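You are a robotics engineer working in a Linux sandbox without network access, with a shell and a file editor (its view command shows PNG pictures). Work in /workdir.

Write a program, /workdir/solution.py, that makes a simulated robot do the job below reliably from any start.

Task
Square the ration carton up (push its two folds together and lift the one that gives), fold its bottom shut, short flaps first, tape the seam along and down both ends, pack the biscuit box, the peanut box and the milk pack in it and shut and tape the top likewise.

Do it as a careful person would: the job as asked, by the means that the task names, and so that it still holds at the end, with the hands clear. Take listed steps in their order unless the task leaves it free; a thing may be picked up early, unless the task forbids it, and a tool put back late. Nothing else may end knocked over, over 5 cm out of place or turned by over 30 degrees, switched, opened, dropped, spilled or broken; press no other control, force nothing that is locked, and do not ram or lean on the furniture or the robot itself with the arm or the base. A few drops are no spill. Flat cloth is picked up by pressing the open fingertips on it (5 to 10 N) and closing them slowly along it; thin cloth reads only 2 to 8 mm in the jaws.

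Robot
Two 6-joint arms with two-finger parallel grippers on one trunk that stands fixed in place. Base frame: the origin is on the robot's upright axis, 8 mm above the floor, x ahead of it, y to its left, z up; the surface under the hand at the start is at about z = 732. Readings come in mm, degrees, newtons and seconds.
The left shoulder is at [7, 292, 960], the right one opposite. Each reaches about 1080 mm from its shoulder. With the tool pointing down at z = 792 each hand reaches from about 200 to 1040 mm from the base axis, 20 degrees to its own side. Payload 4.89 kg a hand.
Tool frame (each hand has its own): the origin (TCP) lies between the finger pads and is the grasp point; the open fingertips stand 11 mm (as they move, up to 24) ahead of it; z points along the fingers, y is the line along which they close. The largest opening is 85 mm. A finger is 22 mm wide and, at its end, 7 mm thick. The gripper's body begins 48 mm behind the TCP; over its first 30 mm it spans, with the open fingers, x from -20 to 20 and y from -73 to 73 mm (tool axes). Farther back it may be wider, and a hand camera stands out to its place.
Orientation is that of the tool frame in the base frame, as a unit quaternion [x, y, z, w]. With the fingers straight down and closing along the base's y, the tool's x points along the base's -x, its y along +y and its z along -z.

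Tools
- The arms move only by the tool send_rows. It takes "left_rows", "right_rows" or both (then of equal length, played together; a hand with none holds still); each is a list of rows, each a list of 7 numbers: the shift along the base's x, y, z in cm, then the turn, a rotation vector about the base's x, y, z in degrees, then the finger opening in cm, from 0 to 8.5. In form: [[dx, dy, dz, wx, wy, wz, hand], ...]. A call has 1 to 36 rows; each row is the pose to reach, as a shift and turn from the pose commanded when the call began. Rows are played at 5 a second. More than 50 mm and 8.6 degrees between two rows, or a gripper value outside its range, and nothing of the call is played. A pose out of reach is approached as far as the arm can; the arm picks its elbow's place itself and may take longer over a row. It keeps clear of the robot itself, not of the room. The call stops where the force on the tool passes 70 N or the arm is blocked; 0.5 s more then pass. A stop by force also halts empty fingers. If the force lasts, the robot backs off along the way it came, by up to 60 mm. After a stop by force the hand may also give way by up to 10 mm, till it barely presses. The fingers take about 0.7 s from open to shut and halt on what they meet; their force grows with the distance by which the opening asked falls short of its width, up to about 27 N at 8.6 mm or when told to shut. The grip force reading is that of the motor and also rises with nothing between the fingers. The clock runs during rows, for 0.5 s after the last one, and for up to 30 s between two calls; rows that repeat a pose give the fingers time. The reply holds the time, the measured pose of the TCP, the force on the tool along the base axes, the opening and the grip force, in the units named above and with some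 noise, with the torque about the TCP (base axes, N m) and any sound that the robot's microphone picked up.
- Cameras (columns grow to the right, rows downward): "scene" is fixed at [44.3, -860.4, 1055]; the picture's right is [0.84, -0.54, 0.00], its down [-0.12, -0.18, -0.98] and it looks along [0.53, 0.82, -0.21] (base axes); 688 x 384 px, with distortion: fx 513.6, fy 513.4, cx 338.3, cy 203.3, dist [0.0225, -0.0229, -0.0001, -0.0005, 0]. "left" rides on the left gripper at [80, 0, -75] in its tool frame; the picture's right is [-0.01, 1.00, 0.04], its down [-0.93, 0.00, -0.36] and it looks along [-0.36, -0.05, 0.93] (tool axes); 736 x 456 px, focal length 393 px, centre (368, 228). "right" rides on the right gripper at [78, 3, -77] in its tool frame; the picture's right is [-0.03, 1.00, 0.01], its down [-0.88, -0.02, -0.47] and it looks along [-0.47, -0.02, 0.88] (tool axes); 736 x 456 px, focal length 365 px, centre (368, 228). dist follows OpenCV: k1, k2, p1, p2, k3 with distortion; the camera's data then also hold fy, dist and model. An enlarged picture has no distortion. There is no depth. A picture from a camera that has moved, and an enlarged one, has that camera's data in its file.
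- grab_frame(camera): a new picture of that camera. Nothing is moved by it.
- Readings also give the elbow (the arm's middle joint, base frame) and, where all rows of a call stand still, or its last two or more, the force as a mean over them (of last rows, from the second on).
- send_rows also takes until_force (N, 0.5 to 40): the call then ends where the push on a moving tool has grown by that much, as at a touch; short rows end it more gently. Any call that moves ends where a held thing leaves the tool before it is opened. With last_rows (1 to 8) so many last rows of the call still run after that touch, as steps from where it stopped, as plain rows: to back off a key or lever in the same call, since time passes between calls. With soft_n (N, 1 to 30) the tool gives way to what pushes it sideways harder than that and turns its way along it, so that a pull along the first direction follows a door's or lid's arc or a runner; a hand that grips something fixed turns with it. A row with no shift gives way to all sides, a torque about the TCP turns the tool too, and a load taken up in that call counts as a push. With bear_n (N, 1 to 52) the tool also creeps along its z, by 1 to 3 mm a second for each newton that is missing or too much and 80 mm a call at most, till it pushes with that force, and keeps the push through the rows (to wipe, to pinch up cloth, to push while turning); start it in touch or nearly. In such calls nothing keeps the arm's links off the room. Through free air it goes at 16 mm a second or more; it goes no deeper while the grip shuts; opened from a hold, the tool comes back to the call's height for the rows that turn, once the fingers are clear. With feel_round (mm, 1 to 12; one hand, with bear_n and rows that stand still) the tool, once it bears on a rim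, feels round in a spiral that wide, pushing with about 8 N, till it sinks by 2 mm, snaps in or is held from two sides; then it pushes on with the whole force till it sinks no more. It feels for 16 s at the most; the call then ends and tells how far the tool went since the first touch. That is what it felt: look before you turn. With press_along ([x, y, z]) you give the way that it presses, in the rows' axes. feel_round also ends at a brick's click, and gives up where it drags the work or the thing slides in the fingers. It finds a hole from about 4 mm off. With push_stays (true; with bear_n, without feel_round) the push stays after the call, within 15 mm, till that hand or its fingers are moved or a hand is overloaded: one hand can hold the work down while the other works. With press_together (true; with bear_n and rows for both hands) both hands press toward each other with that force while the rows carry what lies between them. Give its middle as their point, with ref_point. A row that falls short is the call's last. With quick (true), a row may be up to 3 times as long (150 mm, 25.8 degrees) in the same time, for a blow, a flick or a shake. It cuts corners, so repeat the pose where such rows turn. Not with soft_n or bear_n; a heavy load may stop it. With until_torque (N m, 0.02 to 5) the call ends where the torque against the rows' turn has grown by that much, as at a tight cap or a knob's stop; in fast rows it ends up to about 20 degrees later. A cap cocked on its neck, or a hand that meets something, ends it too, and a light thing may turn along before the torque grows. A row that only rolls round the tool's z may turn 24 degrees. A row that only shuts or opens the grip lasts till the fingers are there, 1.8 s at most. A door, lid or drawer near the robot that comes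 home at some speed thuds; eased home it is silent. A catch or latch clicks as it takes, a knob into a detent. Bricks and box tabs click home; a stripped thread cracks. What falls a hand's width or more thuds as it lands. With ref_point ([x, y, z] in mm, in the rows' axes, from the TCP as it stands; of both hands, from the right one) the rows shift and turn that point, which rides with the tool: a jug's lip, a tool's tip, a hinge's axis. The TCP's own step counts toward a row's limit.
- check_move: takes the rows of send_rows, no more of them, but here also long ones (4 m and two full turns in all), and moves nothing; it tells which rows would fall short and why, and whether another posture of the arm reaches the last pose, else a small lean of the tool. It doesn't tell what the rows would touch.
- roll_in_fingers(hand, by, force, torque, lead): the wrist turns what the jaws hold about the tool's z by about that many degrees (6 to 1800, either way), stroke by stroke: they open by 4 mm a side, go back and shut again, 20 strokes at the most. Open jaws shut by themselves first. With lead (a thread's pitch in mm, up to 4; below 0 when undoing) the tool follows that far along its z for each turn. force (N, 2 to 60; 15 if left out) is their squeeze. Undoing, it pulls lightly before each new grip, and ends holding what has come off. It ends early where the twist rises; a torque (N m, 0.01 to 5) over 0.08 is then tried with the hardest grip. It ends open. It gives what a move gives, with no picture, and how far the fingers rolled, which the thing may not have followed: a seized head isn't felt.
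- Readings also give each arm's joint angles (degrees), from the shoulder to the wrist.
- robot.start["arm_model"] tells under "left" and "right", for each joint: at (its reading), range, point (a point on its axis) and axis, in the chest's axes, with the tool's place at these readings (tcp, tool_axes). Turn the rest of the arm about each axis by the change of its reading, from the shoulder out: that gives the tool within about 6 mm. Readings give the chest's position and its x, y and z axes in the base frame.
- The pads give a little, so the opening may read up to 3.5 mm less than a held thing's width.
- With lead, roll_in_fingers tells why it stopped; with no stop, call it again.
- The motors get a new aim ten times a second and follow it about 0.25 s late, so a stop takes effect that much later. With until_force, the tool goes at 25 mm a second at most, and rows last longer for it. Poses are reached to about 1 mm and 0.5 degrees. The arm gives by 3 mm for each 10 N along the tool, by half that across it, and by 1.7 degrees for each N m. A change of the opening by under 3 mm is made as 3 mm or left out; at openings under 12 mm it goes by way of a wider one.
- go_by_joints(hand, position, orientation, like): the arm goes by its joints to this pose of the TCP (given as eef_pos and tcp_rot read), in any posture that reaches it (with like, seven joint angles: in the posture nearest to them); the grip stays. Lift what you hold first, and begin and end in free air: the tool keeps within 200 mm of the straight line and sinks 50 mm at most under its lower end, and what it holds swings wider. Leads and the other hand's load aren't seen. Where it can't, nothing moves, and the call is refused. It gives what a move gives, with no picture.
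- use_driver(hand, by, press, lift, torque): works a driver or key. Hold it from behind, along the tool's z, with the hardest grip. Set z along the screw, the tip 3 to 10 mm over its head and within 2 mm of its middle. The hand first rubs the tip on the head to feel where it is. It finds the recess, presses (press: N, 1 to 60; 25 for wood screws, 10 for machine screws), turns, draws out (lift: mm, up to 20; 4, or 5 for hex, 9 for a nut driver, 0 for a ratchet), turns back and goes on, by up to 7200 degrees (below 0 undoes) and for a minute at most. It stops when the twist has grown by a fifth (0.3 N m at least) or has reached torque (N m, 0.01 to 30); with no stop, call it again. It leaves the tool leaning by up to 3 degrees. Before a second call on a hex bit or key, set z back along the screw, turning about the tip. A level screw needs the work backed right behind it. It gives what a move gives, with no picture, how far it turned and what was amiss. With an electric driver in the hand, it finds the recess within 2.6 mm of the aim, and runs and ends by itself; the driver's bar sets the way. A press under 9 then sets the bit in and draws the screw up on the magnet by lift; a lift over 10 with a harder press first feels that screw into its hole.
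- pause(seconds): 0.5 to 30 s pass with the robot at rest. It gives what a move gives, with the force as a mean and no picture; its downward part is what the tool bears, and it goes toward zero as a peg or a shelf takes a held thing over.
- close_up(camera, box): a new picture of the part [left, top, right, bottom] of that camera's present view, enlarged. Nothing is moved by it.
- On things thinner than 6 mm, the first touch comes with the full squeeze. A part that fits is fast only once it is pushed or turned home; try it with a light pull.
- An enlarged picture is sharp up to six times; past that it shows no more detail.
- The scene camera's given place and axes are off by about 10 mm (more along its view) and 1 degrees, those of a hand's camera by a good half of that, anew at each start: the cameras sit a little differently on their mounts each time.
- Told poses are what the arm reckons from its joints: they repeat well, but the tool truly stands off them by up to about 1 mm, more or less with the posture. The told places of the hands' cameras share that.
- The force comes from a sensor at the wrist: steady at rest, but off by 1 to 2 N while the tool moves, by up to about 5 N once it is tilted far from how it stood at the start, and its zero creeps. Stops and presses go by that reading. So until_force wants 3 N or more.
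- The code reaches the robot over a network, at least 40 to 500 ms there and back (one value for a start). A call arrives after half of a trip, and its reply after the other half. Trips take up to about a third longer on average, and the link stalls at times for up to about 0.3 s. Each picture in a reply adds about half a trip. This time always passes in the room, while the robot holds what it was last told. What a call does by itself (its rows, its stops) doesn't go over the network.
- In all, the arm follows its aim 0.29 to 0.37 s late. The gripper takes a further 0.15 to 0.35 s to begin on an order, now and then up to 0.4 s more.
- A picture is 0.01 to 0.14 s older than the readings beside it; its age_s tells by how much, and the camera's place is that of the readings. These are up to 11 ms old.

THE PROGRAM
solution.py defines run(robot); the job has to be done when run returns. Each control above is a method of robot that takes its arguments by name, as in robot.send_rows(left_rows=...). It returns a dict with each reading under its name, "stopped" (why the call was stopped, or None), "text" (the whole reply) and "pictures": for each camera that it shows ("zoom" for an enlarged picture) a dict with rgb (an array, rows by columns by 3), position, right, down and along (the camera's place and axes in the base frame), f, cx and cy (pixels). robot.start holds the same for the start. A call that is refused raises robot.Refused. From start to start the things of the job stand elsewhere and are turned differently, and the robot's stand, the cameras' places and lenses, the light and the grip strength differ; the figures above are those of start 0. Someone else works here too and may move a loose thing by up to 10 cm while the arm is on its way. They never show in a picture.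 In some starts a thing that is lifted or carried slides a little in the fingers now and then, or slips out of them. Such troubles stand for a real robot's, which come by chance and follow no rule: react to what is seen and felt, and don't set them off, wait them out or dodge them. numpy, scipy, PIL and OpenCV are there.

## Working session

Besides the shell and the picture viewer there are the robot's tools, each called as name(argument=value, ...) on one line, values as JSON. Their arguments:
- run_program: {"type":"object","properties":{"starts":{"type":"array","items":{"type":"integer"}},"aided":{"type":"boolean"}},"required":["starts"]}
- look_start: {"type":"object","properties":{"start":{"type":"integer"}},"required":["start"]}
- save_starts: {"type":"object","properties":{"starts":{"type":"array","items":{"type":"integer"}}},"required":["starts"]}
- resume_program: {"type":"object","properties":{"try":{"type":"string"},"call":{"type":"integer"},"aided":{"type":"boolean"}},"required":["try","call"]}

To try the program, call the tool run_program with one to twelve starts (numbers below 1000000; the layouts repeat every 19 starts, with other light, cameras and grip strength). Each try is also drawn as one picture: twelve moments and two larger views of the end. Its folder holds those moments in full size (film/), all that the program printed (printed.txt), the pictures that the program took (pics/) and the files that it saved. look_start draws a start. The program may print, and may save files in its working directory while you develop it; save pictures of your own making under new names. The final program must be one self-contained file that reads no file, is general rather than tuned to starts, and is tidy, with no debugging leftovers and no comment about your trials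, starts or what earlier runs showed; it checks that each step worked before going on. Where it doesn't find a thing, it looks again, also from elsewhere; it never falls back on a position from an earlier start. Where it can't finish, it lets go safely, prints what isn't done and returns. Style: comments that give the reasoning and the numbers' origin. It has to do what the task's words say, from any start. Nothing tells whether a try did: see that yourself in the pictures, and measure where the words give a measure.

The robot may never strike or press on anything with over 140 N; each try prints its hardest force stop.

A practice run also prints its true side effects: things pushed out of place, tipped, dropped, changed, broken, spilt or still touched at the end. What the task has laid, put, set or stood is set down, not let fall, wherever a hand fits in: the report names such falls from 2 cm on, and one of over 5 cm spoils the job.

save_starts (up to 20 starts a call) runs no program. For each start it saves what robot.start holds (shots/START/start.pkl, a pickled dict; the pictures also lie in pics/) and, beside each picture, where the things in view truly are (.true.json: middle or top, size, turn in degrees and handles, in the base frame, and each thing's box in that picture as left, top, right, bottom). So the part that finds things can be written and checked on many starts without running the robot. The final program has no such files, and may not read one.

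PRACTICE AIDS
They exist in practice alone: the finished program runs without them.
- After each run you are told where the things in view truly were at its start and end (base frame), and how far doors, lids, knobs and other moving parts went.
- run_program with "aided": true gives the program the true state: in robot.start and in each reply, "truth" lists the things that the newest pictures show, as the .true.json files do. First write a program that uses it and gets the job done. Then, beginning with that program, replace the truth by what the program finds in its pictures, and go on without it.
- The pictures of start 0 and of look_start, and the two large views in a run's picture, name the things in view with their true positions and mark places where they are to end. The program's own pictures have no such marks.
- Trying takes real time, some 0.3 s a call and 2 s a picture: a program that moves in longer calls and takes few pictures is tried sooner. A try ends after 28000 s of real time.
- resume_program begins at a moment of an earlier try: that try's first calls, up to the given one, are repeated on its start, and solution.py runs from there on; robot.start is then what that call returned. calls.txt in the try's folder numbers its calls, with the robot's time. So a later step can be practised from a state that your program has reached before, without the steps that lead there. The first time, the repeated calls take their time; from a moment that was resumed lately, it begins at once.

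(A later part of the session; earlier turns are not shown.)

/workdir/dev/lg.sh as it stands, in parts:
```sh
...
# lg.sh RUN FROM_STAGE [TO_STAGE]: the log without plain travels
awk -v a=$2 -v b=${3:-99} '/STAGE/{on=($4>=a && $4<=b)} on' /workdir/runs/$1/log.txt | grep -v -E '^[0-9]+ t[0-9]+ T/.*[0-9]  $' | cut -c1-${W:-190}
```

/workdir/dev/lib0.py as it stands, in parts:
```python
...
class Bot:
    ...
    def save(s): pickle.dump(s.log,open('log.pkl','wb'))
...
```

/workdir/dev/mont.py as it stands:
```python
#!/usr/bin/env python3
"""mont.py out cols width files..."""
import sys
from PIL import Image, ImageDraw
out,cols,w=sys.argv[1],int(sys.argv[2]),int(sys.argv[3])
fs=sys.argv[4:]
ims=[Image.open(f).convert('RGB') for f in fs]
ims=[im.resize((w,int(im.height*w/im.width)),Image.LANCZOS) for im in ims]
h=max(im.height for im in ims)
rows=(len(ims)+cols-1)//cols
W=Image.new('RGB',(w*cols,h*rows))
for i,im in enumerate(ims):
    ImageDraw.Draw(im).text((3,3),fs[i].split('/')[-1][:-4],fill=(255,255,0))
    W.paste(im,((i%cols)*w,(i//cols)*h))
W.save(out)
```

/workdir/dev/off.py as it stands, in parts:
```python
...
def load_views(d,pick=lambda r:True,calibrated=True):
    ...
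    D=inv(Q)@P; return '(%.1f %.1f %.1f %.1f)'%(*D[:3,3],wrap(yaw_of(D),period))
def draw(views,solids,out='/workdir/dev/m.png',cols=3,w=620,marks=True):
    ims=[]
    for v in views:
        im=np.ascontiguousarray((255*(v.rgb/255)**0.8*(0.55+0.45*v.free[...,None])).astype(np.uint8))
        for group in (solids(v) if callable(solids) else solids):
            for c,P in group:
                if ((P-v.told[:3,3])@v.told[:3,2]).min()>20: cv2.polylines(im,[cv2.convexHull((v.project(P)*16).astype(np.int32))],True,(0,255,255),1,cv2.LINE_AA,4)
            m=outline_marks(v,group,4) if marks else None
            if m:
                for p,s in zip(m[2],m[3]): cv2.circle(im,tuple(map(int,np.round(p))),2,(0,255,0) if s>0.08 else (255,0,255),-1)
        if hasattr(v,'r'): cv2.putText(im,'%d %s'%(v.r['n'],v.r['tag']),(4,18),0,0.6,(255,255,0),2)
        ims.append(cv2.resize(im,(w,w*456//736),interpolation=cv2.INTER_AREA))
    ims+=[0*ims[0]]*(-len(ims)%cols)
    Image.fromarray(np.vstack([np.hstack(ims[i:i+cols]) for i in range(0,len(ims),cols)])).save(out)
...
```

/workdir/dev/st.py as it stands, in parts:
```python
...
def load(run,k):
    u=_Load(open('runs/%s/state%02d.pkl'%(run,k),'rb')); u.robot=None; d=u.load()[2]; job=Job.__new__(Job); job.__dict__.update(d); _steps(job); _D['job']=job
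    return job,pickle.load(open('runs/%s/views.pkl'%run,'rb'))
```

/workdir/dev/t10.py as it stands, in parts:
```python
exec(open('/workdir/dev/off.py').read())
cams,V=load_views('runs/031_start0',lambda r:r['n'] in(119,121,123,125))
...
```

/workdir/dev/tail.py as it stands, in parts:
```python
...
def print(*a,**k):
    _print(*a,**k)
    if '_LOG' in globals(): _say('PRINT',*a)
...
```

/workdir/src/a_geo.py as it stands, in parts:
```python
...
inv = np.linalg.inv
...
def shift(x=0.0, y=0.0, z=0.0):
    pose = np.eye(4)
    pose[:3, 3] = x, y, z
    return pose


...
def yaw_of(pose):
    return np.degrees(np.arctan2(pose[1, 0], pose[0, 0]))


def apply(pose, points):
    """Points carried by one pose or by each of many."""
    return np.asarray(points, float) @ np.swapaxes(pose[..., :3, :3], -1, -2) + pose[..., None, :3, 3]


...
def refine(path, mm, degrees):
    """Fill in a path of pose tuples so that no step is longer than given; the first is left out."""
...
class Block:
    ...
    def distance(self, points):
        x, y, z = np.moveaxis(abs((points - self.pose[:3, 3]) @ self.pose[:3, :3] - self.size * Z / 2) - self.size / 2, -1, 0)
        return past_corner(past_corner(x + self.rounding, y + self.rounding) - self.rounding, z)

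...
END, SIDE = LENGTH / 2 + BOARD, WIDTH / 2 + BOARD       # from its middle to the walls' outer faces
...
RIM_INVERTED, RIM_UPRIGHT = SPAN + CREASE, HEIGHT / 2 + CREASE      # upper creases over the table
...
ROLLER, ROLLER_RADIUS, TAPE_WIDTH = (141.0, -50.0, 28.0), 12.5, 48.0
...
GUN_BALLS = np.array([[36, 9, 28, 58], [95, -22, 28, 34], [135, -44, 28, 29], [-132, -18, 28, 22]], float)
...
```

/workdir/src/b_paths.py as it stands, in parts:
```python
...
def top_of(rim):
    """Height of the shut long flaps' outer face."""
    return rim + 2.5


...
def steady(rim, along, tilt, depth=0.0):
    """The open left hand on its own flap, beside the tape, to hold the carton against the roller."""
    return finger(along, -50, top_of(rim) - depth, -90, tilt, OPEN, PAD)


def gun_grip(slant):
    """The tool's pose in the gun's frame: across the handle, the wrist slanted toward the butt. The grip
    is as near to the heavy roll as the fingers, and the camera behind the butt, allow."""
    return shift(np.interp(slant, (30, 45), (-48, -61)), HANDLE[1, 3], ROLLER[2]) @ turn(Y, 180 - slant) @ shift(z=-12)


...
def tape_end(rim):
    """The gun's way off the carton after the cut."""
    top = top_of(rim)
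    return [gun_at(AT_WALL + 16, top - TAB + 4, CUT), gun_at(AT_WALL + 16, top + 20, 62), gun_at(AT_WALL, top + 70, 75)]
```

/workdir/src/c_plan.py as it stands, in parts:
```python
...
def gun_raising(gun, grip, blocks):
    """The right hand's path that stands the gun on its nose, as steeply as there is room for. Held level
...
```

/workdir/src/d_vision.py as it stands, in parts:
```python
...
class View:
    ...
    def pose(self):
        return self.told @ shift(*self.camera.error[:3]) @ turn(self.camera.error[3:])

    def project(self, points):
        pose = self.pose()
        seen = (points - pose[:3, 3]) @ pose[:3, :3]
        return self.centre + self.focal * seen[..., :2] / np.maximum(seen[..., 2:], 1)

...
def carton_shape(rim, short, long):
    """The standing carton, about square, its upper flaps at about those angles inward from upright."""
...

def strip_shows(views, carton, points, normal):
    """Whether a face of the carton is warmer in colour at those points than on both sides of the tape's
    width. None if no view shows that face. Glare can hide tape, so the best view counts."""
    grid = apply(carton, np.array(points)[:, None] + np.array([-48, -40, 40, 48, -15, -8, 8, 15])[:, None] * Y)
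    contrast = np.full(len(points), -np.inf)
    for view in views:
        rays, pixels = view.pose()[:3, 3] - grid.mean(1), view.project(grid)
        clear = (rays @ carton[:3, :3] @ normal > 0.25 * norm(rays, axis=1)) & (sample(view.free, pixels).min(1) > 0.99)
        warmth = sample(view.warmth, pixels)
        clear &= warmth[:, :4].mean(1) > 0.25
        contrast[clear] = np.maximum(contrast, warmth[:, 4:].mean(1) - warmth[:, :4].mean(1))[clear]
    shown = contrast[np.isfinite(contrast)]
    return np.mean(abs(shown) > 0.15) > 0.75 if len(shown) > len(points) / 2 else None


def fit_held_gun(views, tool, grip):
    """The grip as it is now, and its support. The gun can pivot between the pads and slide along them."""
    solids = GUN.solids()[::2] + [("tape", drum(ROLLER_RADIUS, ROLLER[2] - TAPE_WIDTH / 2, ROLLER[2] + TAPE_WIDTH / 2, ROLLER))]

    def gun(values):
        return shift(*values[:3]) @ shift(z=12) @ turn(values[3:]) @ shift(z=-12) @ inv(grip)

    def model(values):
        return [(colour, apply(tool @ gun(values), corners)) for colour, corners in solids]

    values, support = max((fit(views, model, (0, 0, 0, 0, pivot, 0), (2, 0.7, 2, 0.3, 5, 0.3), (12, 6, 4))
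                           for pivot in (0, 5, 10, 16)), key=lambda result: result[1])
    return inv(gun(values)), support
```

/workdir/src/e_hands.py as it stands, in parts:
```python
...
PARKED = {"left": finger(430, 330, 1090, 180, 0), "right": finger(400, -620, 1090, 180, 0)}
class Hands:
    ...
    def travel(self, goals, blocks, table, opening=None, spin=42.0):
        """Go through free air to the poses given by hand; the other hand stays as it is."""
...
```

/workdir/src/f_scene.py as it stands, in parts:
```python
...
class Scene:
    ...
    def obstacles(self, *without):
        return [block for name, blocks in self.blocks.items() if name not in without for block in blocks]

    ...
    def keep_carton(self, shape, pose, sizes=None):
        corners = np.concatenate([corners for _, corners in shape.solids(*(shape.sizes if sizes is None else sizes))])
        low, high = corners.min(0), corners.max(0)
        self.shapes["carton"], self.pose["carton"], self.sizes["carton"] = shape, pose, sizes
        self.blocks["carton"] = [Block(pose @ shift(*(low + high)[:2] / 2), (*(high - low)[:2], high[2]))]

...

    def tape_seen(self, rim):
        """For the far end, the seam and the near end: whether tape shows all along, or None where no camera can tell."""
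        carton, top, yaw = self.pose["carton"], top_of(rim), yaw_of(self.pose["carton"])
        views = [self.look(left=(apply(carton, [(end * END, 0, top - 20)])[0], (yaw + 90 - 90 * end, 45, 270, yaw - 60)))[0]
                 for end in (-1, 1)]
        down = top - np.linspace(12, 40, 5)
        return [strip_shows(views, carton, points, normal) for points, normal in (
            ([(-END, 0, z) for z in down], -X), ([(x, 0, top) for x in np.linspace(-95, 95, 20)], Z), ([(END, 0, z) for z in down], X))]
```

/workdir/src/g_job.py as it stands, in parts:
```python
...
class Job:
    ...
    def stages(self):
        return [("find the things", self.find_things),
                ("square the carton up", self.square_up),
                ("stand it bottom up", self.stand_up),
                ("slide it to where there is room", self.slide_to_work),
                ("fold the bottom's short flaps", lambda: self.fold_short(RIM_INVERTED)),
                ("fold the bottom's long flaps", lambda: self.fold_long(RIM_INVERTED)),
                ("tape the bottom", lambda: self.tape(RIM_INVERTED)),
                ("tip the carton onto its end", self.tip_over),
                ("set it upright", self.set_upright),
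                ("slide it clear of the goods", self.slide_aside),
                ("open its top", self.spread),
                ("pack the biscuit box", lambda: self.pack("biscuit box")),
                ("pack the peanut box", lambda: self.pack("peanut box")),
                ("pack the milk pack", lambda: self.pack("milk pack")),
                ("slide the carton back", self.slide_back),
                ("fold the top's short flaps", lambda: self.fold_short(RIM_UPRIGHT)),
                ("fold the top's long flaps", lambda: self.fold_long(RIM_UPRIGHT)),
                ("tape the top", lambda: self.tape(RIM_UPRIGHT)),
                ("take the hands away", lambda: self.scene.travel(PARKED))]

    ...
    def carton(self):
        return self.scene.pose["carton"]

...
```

```bash
cd /workdir && cat > dev/t11.py <<'EOF'
exec(open('/workdir/dev/off.py').read())
src=open('/workdir/src/d_vision.py').read(); i=src.index('def strip_shows'); exec(src[i:src.index('def fit_held')].replace("    shown = contrast","    print(' '.join('%.2f'%c for c in contrast))\n    shown = contrast"))
ims=[]
for run in sys.argv[1:]:
    cams,V=load_views('runs/'+run,lambda r:'ends' in r['tag'] or 'tape_seen' in r['tag'])
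    n17=[int(l.split()[0]) for l in open('runs/'+run+'/log.txt') if 'STAGE' in l and 'tape the top' in l] or [1e9]
    for k in range(0,len(V),2)[:2]:
        views=V[k:k+2]; carton=views[0].r['known']['carton']; top=top_of(RIM_INVERTED if views[0].r['n']<n17[0] else RIM_UPRIGHT)
        down = top - np.linspace(12, 40, 5)
        print(run,[strip_shows(views, carton, points, normal) for points, normal in (
            ([(-END, 0, z) for z in down], -X), ([(x, 0, top) for x in np.linspace(-95, 95, 20)], Z), ([(END, 0, z) for z in down], X))])
        for v,e in zip(views,(-1,1)):
            c=v.project(apply(carton,[(e*END,0,top-20)]))[0]
            ims.append(cv2.getRectSubPix((255*(v.rgb/255)**0.7).astype(np.uint8),(380,380),tuple(map(float,c))))
ims+=[0*ims[0]]*(-len(ims)%4)
Image.fromarray(np.vstack([np.hstack(ims[i:i+4]) for i in range(0,len(ims),4)])).save('dev/m.png')
EOF
OMP_NUM_THREADS=1 python3 dev/t11.py 036_start0 036_start3 036_start13
```

```text
0.74 0.71 0.68 0.74 0.75
0.47 0.45 0.45 0.43 0.42 0.39 0.37 0.36 0.37 0.35 0.34 0.32 0.30 0.28 0.27 0.26 0.55 0.55 0.56 0.57
0.91 0.88 0.95 0.98 1.01
036_start0 [np.True_, np.True_, np.True_]
0.74 0.70 0.72 0.74 0.72
0.41 0.40 0.38 0.37 0.37 0.38 0.37 0.35 0.36 0.35 0.35 0.35 0.35 0.36 0.35 0.37 0.55 0.56 0.60 0.61
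1.11 1.08 1.06 1.02 1.04
036_start0 [np.True_, np.True_, np.True_]
0.20 0.15 0.15 0.11 0.06
0.61 0.62 0.62 0.64 0.62 0.62 0.63 0.63 0.59 0.59 0.58 0.54 0.52 0.51 0.46 0.41 0.33 0.24 0.19 0.18
0.64 0.61 0.60 0.57 0.07
036_start3 [np.False_, np.True_, np.True_]
0.25 0.18 0.14 0.10 0.07
0.58 0.61 0.61 0.63 0.61 0.62 0.62 0.61 0.60 0.60 0.58 0.54 0.51 0.48 0.46 0.41 0.34 0.25 0.19 0.19
0.65 0.59 0.57 0.54 0.54
036_start3 [np.False_, np.True_, np.True_]
0.14 0.14 0.10 0.09 0.07
-0.07 -0.18 -0.24 -0.28 -0.30 -0.30 -0.26 -0.21 -0.12 -0.04 0.03 0.09 0.57 0.55 0.55 0.51 0.48 0.46 0.45 0.45
0.59 0.59 0.57 0.57 0.58
036_start13 [np.False_, np.False_, np.True_]
0.15 0.12 0.12 0.11 0.09
-0.04 -0.15 -0.23 -0.27 -0.31 -0.33 -0.30 -0.27 -0.19 -0.11 -0.03 0.04 0.09 0.55 0.54 0.52 0.48 0.46 0.44 0.47
0.61 0.60 0.59 0.57 0.59
036_start13 [np.False_, np.False_, np.True_]
```

View /workdir/dev/m.png

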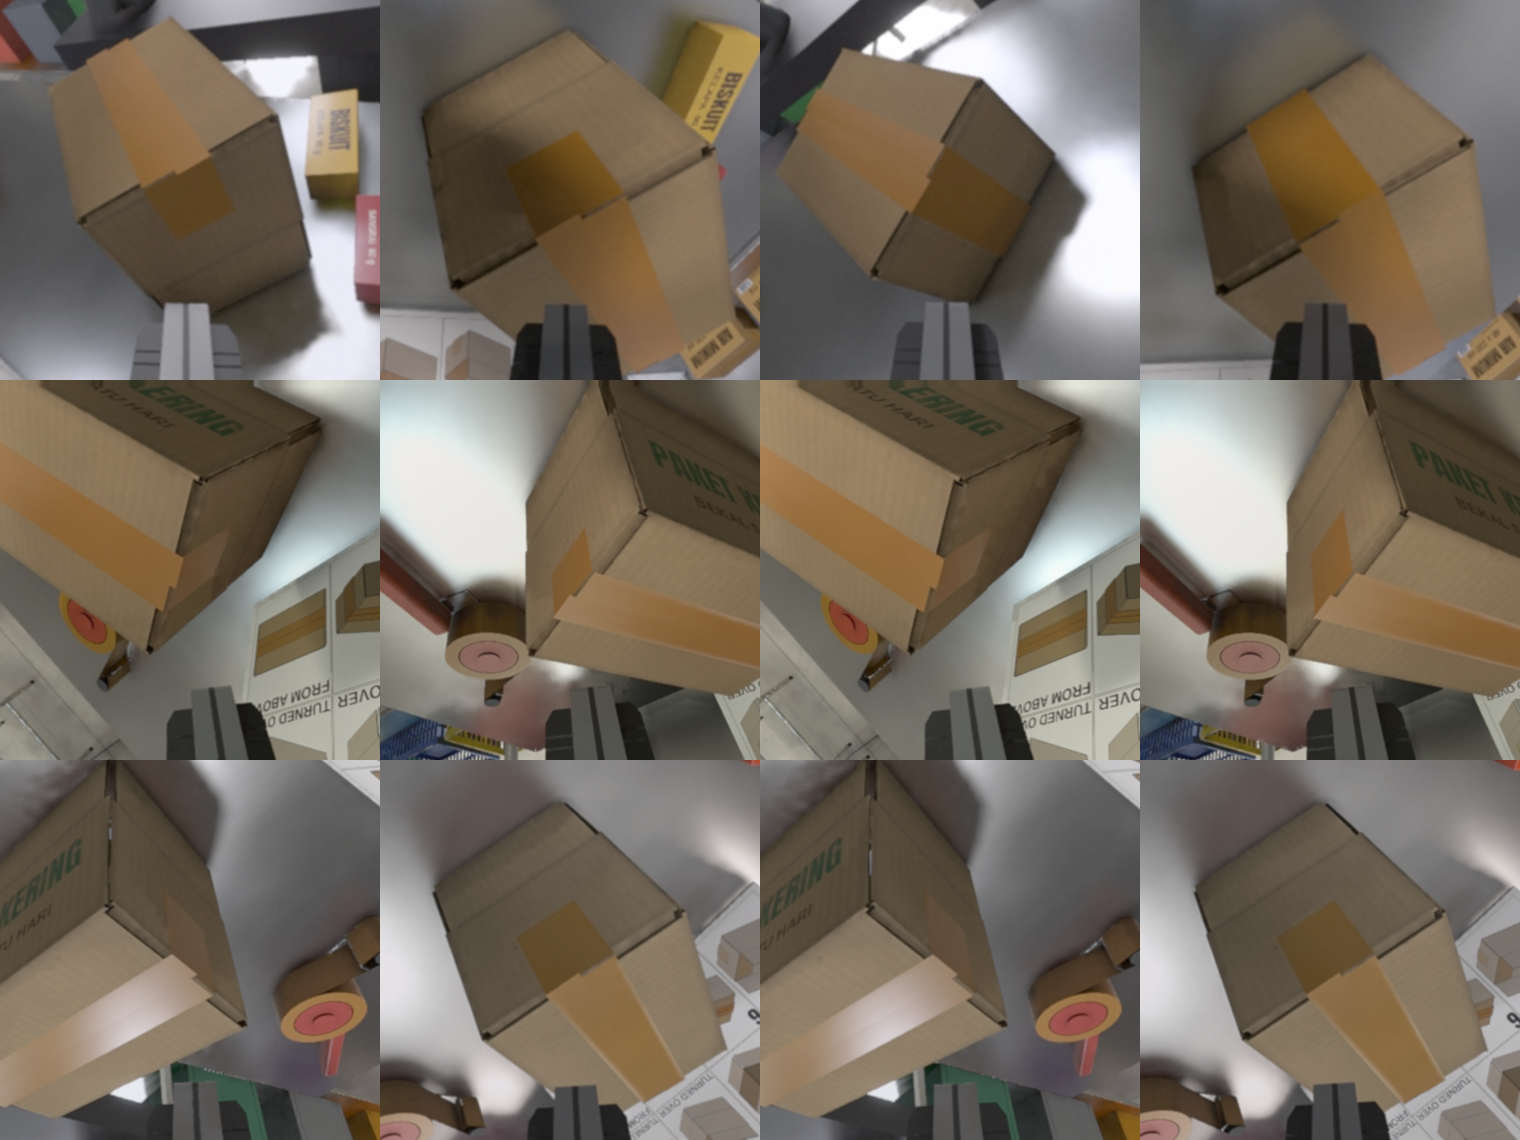

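```bash
cd /workdir && W=200; awk '/STAGE 6/{on=1} on' runs/036_start9/log.txt | grep -v '# fit' | head -60 | cut -c1-190
```

```text
127 # STAGE 6 tape the bottom
128 t260 T/locate L(0.2 0.4 1.1) R(0.4 0.4 -1.1) w 0.0 0.0  
129 = W- B - - - - T - - - - C[643, -234, 864] y-12.0 t90
130 t264 T/locate L(-0.2 0.0 1.0) R(0.4 0.2 -1.3) w 0.0 0.0  
131 = W87 B 89 89 49 48 T 0 0 - 0 C[643, -234, 864] y-12.0 t90 M[ 662. -165.  864.]
132 t266 T/locate L(-0.2 -0.1 0.7) R(0.4 -0.2 -0.8) w 0.0 0.0  
133 = W- B - 89 49 - T - - - - C[643, -234, 864] y-12.0 t90
133 # spot find/locate/find_again (660.3 -576.6 737.0 -24.0) 0.92
134 t269 T/locate L(0.4 0.1 0.2) R(0.6 0.0 -1.8) w 0.0 0.0  
135 = W87 B 89 89 49 48 T 0 0 - 0 C[643, -234, 864] y-12.0 t90 M[ 662. -165.  864.]
136 t273 T/locate L(0.3 0.2 0.4) R(0.4 0.0 -0.6) w 0.0 0.0  
137 = W- B - - - - T - - - - C[643, -234, 864] y-12.0 t90
138 t281 T/locate L(0.0 -0.1 0.4) R(0.1 -0.2 -0.8) w 0.0 0.0  
139 = W87 B 89 89 49 48 T - 0 - - C[643, -234, 864] y-12.0 t90 M[ 662. -165.  864.]
139 # spot find/locate/find_again (660.3 -576.6 737.0 -24.0) 0.96
139 # spot find/locate/find_again (660.3 -576.6 737.0 -24.0) 0.94
140 t285 T/hover L(-0.1 0.4 0.4) R(0.6 0.9 -1.9) w 50.0 50.0  
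141 = W87 B 89 89 49 - T 0 0 - - C[643, -234, 864] y-12.0 t90 M[ 662. -165.  864.]
141 # still gun hover/take/tape 0.42
142 t288 T/locate L(-0.3 -0.1 0.5) R(0.3 0.4 -1.4) w 0.0 0.0  
143 = W- B - - - - T - - - - C[643, -234, 864] y-12.0 t90
144 t292 T/locate L(0.0 -0.4 1.2) R(0.0 0.1 -1.6) w 0.0 0.0  
145 = W87 B 89 89 49 48 T 0 0 - 0 C[643, -234, 864] y-12.0 t90 M[ 662. -165.  864.]
146 t295 T/locate L(0.0 0.1 1.3) R(0.2 -0.4 -0.9) w 0.0 0.0  
147 = W- B - 89 49 - T - - - - C[643, -234, 864] y-12.0 t90
147 # spot find/locate/find_again (659.5 -576.4 737.0 -24.0) 0.92
148 t297 T/locate L(-0.1 0.5 1.3) R(0.8 0.1 -1.9) w 0.0 0.0  
149 = W87 B 89 89 49 48 T 0 0 - 0 C[643, -234, 864] y-12.0 t90 M[ 662. -165.  864.]
150 t302 T/locate L(-0.4 -0.2 0.8) R(0.1 -0.3 -1.0) w 0.0 0.0  
151 = W- B - - - - T - - - - C[643, -234, 864] y-12.0 t90
152 t309 T/locate L(-0.6 -0.6 0.7) R(0.2 -0.6 -0.8) w 0.0 0.0  
153 = W87 B 89 89 49 48 T - 0 - - C[643, -234, 864] y-12.0 t90 M[ 662. -165.  864.]
153 # spot find/locate/find_again (659.5 -576.4 737.0 -24.0) 0.96
153 # spot find/locate/find_again (659.5 -576.4 737.0 -24.0) 0.94
154 t314 T/hover L(-0.3 0.1 0.8) R(0.1 0.4 -1.8) w 50.0 50.4  
155 = W87 B 89 89 49 - T 0 0 - - C[643, -234, 864] y-12.0 t90 M[ 662. -165.  864.]
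155 # still gun hover/take/tape 0.47
156 t318 take/tape/persist L(-0.3 0.2 0.8) R(0.2 0.7 -1.7) w 50.0 50.4  
157 t320 grip/take/tape L(-0.1 0.0 0.9) R(0.5 0.7 -1.6) w 50.0 22.0  
157 # raising 56
158 t323 tape/persist L(-0.4 -0.1 0.8) R(0.4 -1.0 -5.5) w 50.0 22.0  
158 # way tape start (80, 0, 28, 86) 35
159 t327 T/tape L(0.1 -0.5 1.3) R(0.5 -0.7 -6.3) w 50.0 22.0  
160 t330 T/tape L(-1.5 1.7 0.3) R(0.5 -0.5 -6.5) w 0.0 22.0  
161 = W87 B 89 89 49 48 T - 0 - - C[643, -234, 864] y-12.0 t90 M[ 662. -165.  864.]
162 t333 T/tape L(-1.0 1.4 0.5) R(0.1 -0.1 -7.0) w 0.0 22.0  
163 = W87 B 89 89 49 48 T - 0 - - M[ 662. -165.  864.]
163 # held gun [[ 1.8 -0.7 -1.4]] 0.54
164 t336 T/run_tape L(-1.2 0.0 1.0) R(0.2 -0.6 -6.8) w 85.2 22.0  
165 t338 run_tape/tape/persist L(0.7 -0.2 16.7) R(0.1 -0.4 -6.7) w 88.0 22.0  
166 t343 run_tape/tape/persist L(-0.2 -0.2 17.2) R(0.3 -0.3 -6.4) w 88.0 22.0  
167 t346 lean/run_tape/tape L(-3.1 0.7 17.5) R(7.4 -1.5 -6.3) w 88.0 22.4 rip 
168 t349 run_tape/tape/persist L(-4.8 2.1 17.9) R(5.5 -1.8 -7.1) w 88.0 22.4 rip 
169 t352 run_tape/tape/persist L(-0.1 -0.8 16.8) R(1.2 0.0 -1.8) w 88.0 22.0 rip 
170 t354 press/run_tape/tape L(0.5 -0.8 16.8) R(1.5 -0.4 4.0) w 88.0 22.0  
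171 t358 press/run_tape/tape L(0.3 -0.3 16.8) R(1.5 -0.4 3.4) w 88.0 22.0 rip, rip 
172 t359 run_tape/tape/persist L(-0.7 0.5 0.9) R(0.5 -0.3 -4.3) w 85.2 22.0  ['stopped in row 4 (left hand): the held thing left the tool']
173 t360 carry_on/run_tape/tape L(-0.8 0.5 0.8) R(0.2 -0.1 0.3) w 85.2 22.0  
174 t362 carry_on/run_tape/tape L(-1.1 0.5 0.7) R(0.4 -0.4 0.4) w 85.2 22.0  
175 t365 T/run_tape L(0.0 -0.6 1.4) R(0.3 -0.2 1.1) w 85.2 22.0  
```

View /workdir/runs/036_start9/film.png

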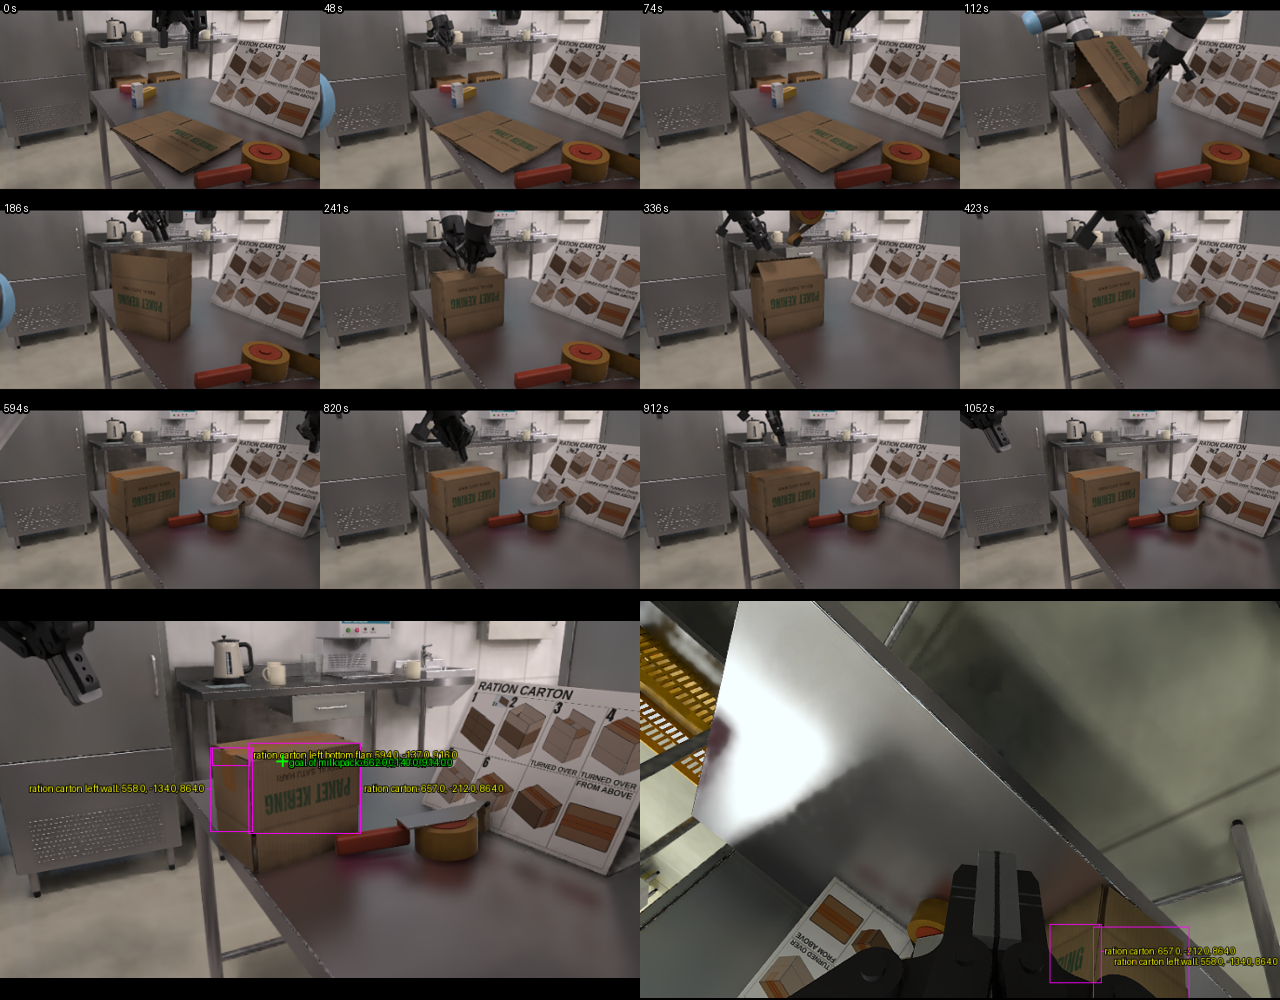

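```bash
cd /workdir && awk '$1>=175 && $1<=200' runs/036_start9/log.txt | grep -v '# fit' | cut -c1-190; grep -n -E '^(18[4-9]|19[0-2])' runs/036_start9/calls.txt | cut -c1-400; cat runs/036_start9/printed.txt
```

```text
175 t365 T/run_tape L(0.0 -0.6 1.4) R(0.3 -0.2 1.1) w 85.2 22.0  
176 t370 press/run_tape/tape L(0.1 -0.8 1.4) R(1.2 -0.4 5.6) w 85.2 22.0 rip, rip, rip 
177 t372 run_tape/tape/persist L(-0.1 -0.8 1.1) R(0.1 0.8 3.3) w 85.2 22.0  
178 t377 run_tape/tape/persist L(0.0 -0.2 1.1) R(0.1 0.3 -7.1) w 85.2 22.0  
178 # way tape end (-40, 35) 11
179 t380 T/run_tape L(0.4 1.1 0.3) R(0.1 0.4 -7.3) w 85.2 22.0  
180 t383 run_tape/tape/persist L(1.5 0.3 16.8) R(0.3 0.4 -7.2) w 85.6 22.0  
181 t385 lean/run_tape/tape L(1.5 0.0 16.9) R(-6.1 2.1 -6.8) w 85.6 22.4 rip 
182 t388 run_tape/tape/persist L(0.8 0.4 16.9) R(-4.6 1.7 -6.3) w 85.6 22.8 rip 
183 t391 run_tape/tape/persist L(1.8 0.4 16.5) R(-8.1 2.1 -4.1) w 85.6 22.8 snap 
184 t394 run_tape/tape/persist L(0.7 0.5 16.8) R(-0.1 0.1 -7.1) w 85.6 22.0  
185 t396 run_tape/tape/persist L(0.6 0.8 0.3) R(0.0 0.1 -7.0) w 85.2 22.0  
185 # tape heard [True, True, True]
185 # raising 56
186 t400 T/put_back L(0.5 0.2 1.3) R(-0.4 -0.9 -1.3) w 85.2 0.0 thud ['stopped in row 14 (right hand): the held thing left the tool']
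186 # PRINT Letting go, because the load slipped from the fingers.
187 t401 let_go/persist L(0.4 -0.6 1.4) R(0.0 -0.9 -1.4) w 85.2 0.0  
188 t404 T/let_go L(-0.2 0.0 0.9) R(0.5 -0.3 -1.4) w 85.2 0.0  
189 t407 T/locate_carton L(-0.7 0.6 0.7) R(-0.3 -0.3 -1.4) w 0.0 0.0  
190 = W87 B 90 90 90 90 T 0 - - 1 C[657, -212, 864] y-3.0 t90 M[ 664.5 -140.5  864. ]
191 = W87 B 90 90 90 90 T 0 - 0 1 C[657, -212, 864] y-3.0 t90 M[ 664.5 -140.5  864. ]
191 # spot find/locate_carton/persist (661.5 -139.2 737.0 173.8) 0.55
192 t410 T/locate_carton L(-0.3 0.2 0.5) R(0.1 0.8 -1.8) w 0.0 0.0  
193 = W- B 90 90 90 90 T 0 - - - C[657, -212, 864] y-3.0 t90
195 t414 T/locate L(-0.6 0.0 0.6) R(0.1 0.4 -1.2) w 0.0 0.0  
196 = W- B - - - - T - - - - C[657, -212, 864] y-3.0 t90
197 t418 T/locate L(0.1 -0.5 0.7) R(0.2 -0.1 -1.1) w 0.0 0.0  
198 = W87 B 90 90 90 90 T 0 0 0 - C[657, -212, 864] y-3.0 t90 M[ 664.5 -140.5  864. ]
199 t420 T/locate L(-0.2 -0.4 0.9) R(-0.2 -0.5 -1.0) w 0.0 0.0  
200 = W- B - - 90 - T - - - - C[657, -212, 864] y-3.0 t90
200 # spot find/locate/find_again (761.3 -462.3 737.0 102.0) 0.13
184:184 394.3 s send_rows
185:185 396.1 s send_rows
186:186 399.7 s send_rows
187:187 401.1 s send_rows
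188:188 403.8 s send_rows
189:189 406.6 s send_rows
190:190 406.7 s grab_frame
191:191 407.0 s grab_frame
192:192 409.8 s send_rows
Letting go, because the load slipped from the fingers.
Letting go, because the gun was not found.
Letting go, because the gun was not found.
Letting go, because the gun was not found.
Not done: tape the bottom; tip the carton onto its end; set it upright; slide it clear of the goods; open its top; pack the biscuit box; pack the peanut box; pack the milk pack; slide the carton back; fold the top's short flaps; fold the top's long flaps; tape the top; take the hands away
real 1377
```

```bash
cd /workdir && cat dev/st.py; cat > dev/t12.py <<'EOF'
exec(open('/workdir/dev/st.py').read())
job=load('036_start9',6); h,s=job.hands,job.scene
grip=gun_grip(job.slant); print(job.slant, job.carton[:3,3], yaw_of(job.carton))
rim=RIM_INVERTED; c=job.carton
h.aim['right']=c@tape_end(rim)[-1]@grip; h.aim['left']=c@steady(rim,-40,35,-40)
h.load['right']=np.c_[apply(inv(grip),GUN_BALLS[:,:3]),GUN_BALLS[:,3]]; del s.blocks['gun']
s.keep_carton(carton_shape(rim,90,90),c)
h.reading['right_gripper_width']=22; h.reading['left_gripper_width']=85
def mv(who,path,**k):
    st=refine([[h.aim[x] for x in who]]+path,44,42/5)
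    for i,p in enumerate(st):
        g=p[1]@inv(grip); B=apply(g,GUN_BALLS[:,:3])
        print(i+1,np.round(p[1][:3,3]),'roller',np.round(apply(g,[ROLLER])[0]),'gx',np.round(g[:3,0],2),'gz',np.round(g[:3,2],2),[round((b.distance(B)-GUN_BALLS[:,3]).min()) for b in s.blocks['carton']+s.blocks['leaflet']])
h.move=mv
path=shift(z=5)@np.array(gun_raising(s.pose['gun'],grip,s.obstacles())[::-1])
s.travel({**PARKED,'right':path[0]})
EOF
OMP_NUM_THREADS=1 python3 dev/t12.py; python3 dev/mont.py dev/m.png 3 600 runs/036_start9/pics/{190,191,193,194,196,198}_*.png
```

```text
exec(open('/workdir/dev/off.py').read()); exec(open('/workdir/dev/tail.py').read())
_LOG=open('/dev/null','w')
def load(run,k):
    u=_Load(open('runs/%s/state%02d.pkl'%(run,k),'rb')); u.robot=None; d=u.load()[2]; job=Job.__new__(Job); job.__dict__.update(d); _steps(job); _D['job']=job
    return job,pickle.load(open('runs/%s/views.pkl'%run,'rb'))Traceback (most recent call last):
  File "/workdir/dev/t12.py", line 2, in <module>
    job=load('036_start9',6); h,s=job.hands,job.scene
                                  ^^^^^^^^^
AttributeError: 'tuple' object has no attribute 'hands'
Traceback (most recent call last):
  File "/workdir/dev/mont.py", line 7, in <module>
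    ims=[Image.open(f).convert('RGB') for f in fs]
         ~~~~~~~~~~^^^
FileNotFoundError: [Errno 2] No such file or directory: 'runs/036_start9/pics/190_*.png'
```

View /workdir/dev/m.png

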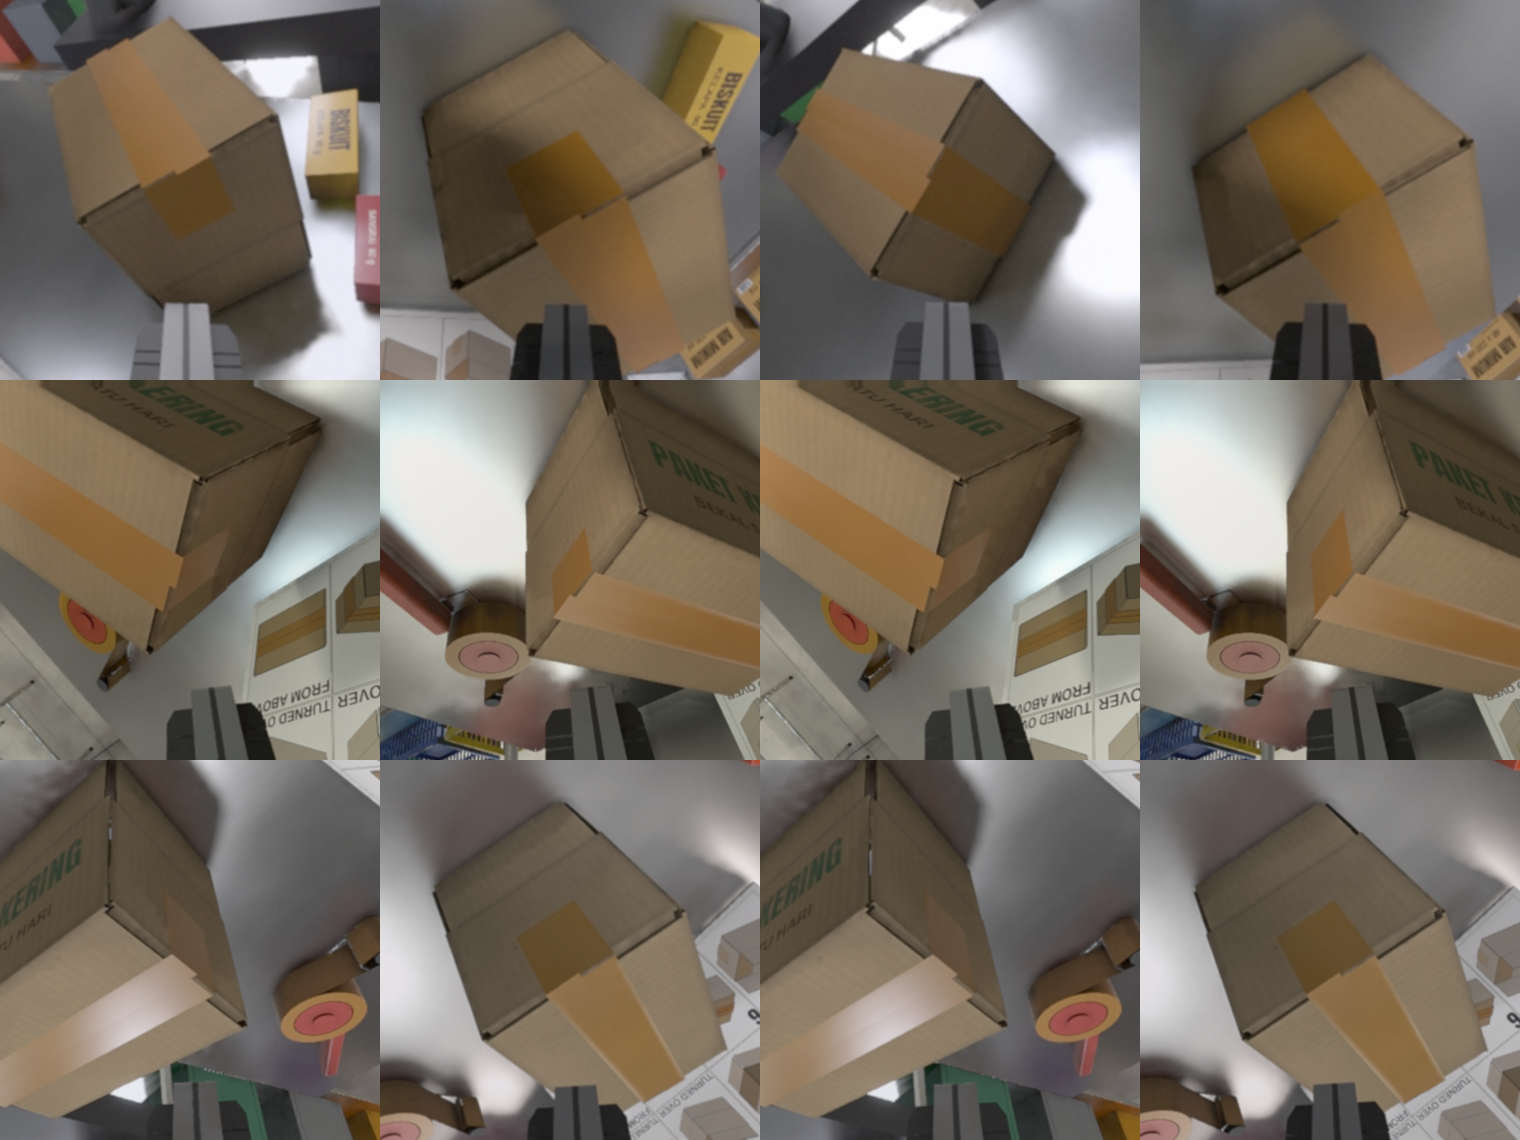

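```bash
cd /workdir && sed -i "s/^job=load('036_start9',6)/job,D=load('036_start9',6)/" dev/t12.py; OMP_NUM_THREADS=1 python3 dev/t12.py; cat > dev/vs.py <<'EOF'
"""vs.py RUN N...: the views taken at those call numbers."""
import sys; exec(open('/workdir/dev/off.py').read())
ns=list(map(int,sys.argv[2:])); cams,V=load_views('runs/'+sys.argv[1],lambda r:r['n'] in ns)
draw(V,[],cols=2 if len(V)<5 else 3,w=560 if len(V)<5 else 480)
EOF
python3 dev/vs.py 036_start9 190 191 198 200
```

```text
30 [ 661.4632633  -163.17606357  737.0230513 ] 167.83323394269036
1 [ 537. -181. 1172.] roller [ 558. -183.  976.] gx [ 0.26 -0.08 -0.96] gz [-0.12 -0.99  0.05] [33, 457]
2 [ 552. -217. 1157.] roller [ 574. -228.  960.] gx [ 0.27 -0.11 -0.96] gz [-0.03 -0.99  0.1 ] [18, 435]
3 [ 566. -254. 1141.] roller [ 591. -273.  945.] gx [ 0.29 -0.13 -0.95] gz [ 0.07 -0.99  0.16] [27, 411]
4 [ 581. -291. 1125.] roller [ 609. -318.  931.] gx [ 0.3  -0.15 -0.94] gz [ 0.16 -0.97  0.21] [58, 387]
5 [ 596. -328. 1109.] roller [ 627. -362.  917.] gx [ 0.32 -0.17 -0.93] gz [ 0.24 -0.93  0.26] [82, 362]
6 [ 611. -365. 1093.] roller [ 646. -406.  903.] gx [ 0.34 -0.19 -0.92] gz [ 0.33 -0.89  0.31] [94, 338]
7 [ 626. -402. 1077.] roller [ 665. -449.  889.] gx [ 0.36 -0.21 -0.91] gz [ 0.41 -0.84  0.35] [113, 312]
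8 [ 641. -438. 1062.] roller [ 685. -492.  876.] gx [ 0.38 -0.22 -0.9 ] gz [ 0.48 -0.78  0.4 ] [137, 287]
9 [ 656. -475. 1046.] roller [ 706. -534.  864.] gx [ 0.41 -0.23 -0.88] gz [ 0.55 -0.71  0.44] [164, 261]
10 [ 671. -512. 1030.] roller [ 727. -575.  851.] gx [ 0.43 -0.24 -0.87] gz [ 0.61 -0.63  0.48] [195, 235]
11 [ 685. -549. 1014.] roller [ 748. -616.  839.] gx [ 0.46 -0.24 -0.86] gz [ 0.67 -0.54  0.51] [228, 211]
12 [ 700. -586.  998.] roller [ 770. -656.  827.] gx [ 0.48 -0.24 -0.84] gz [ 0.71 -0.45  0.54] [264, 193]
13 [ 715. -623.  983.] roller [ 792. -695.  815.] gx [ 0.51 -0.24 -0.83] gz [ 0.75 -0.36  0.56] [300, 184]
```

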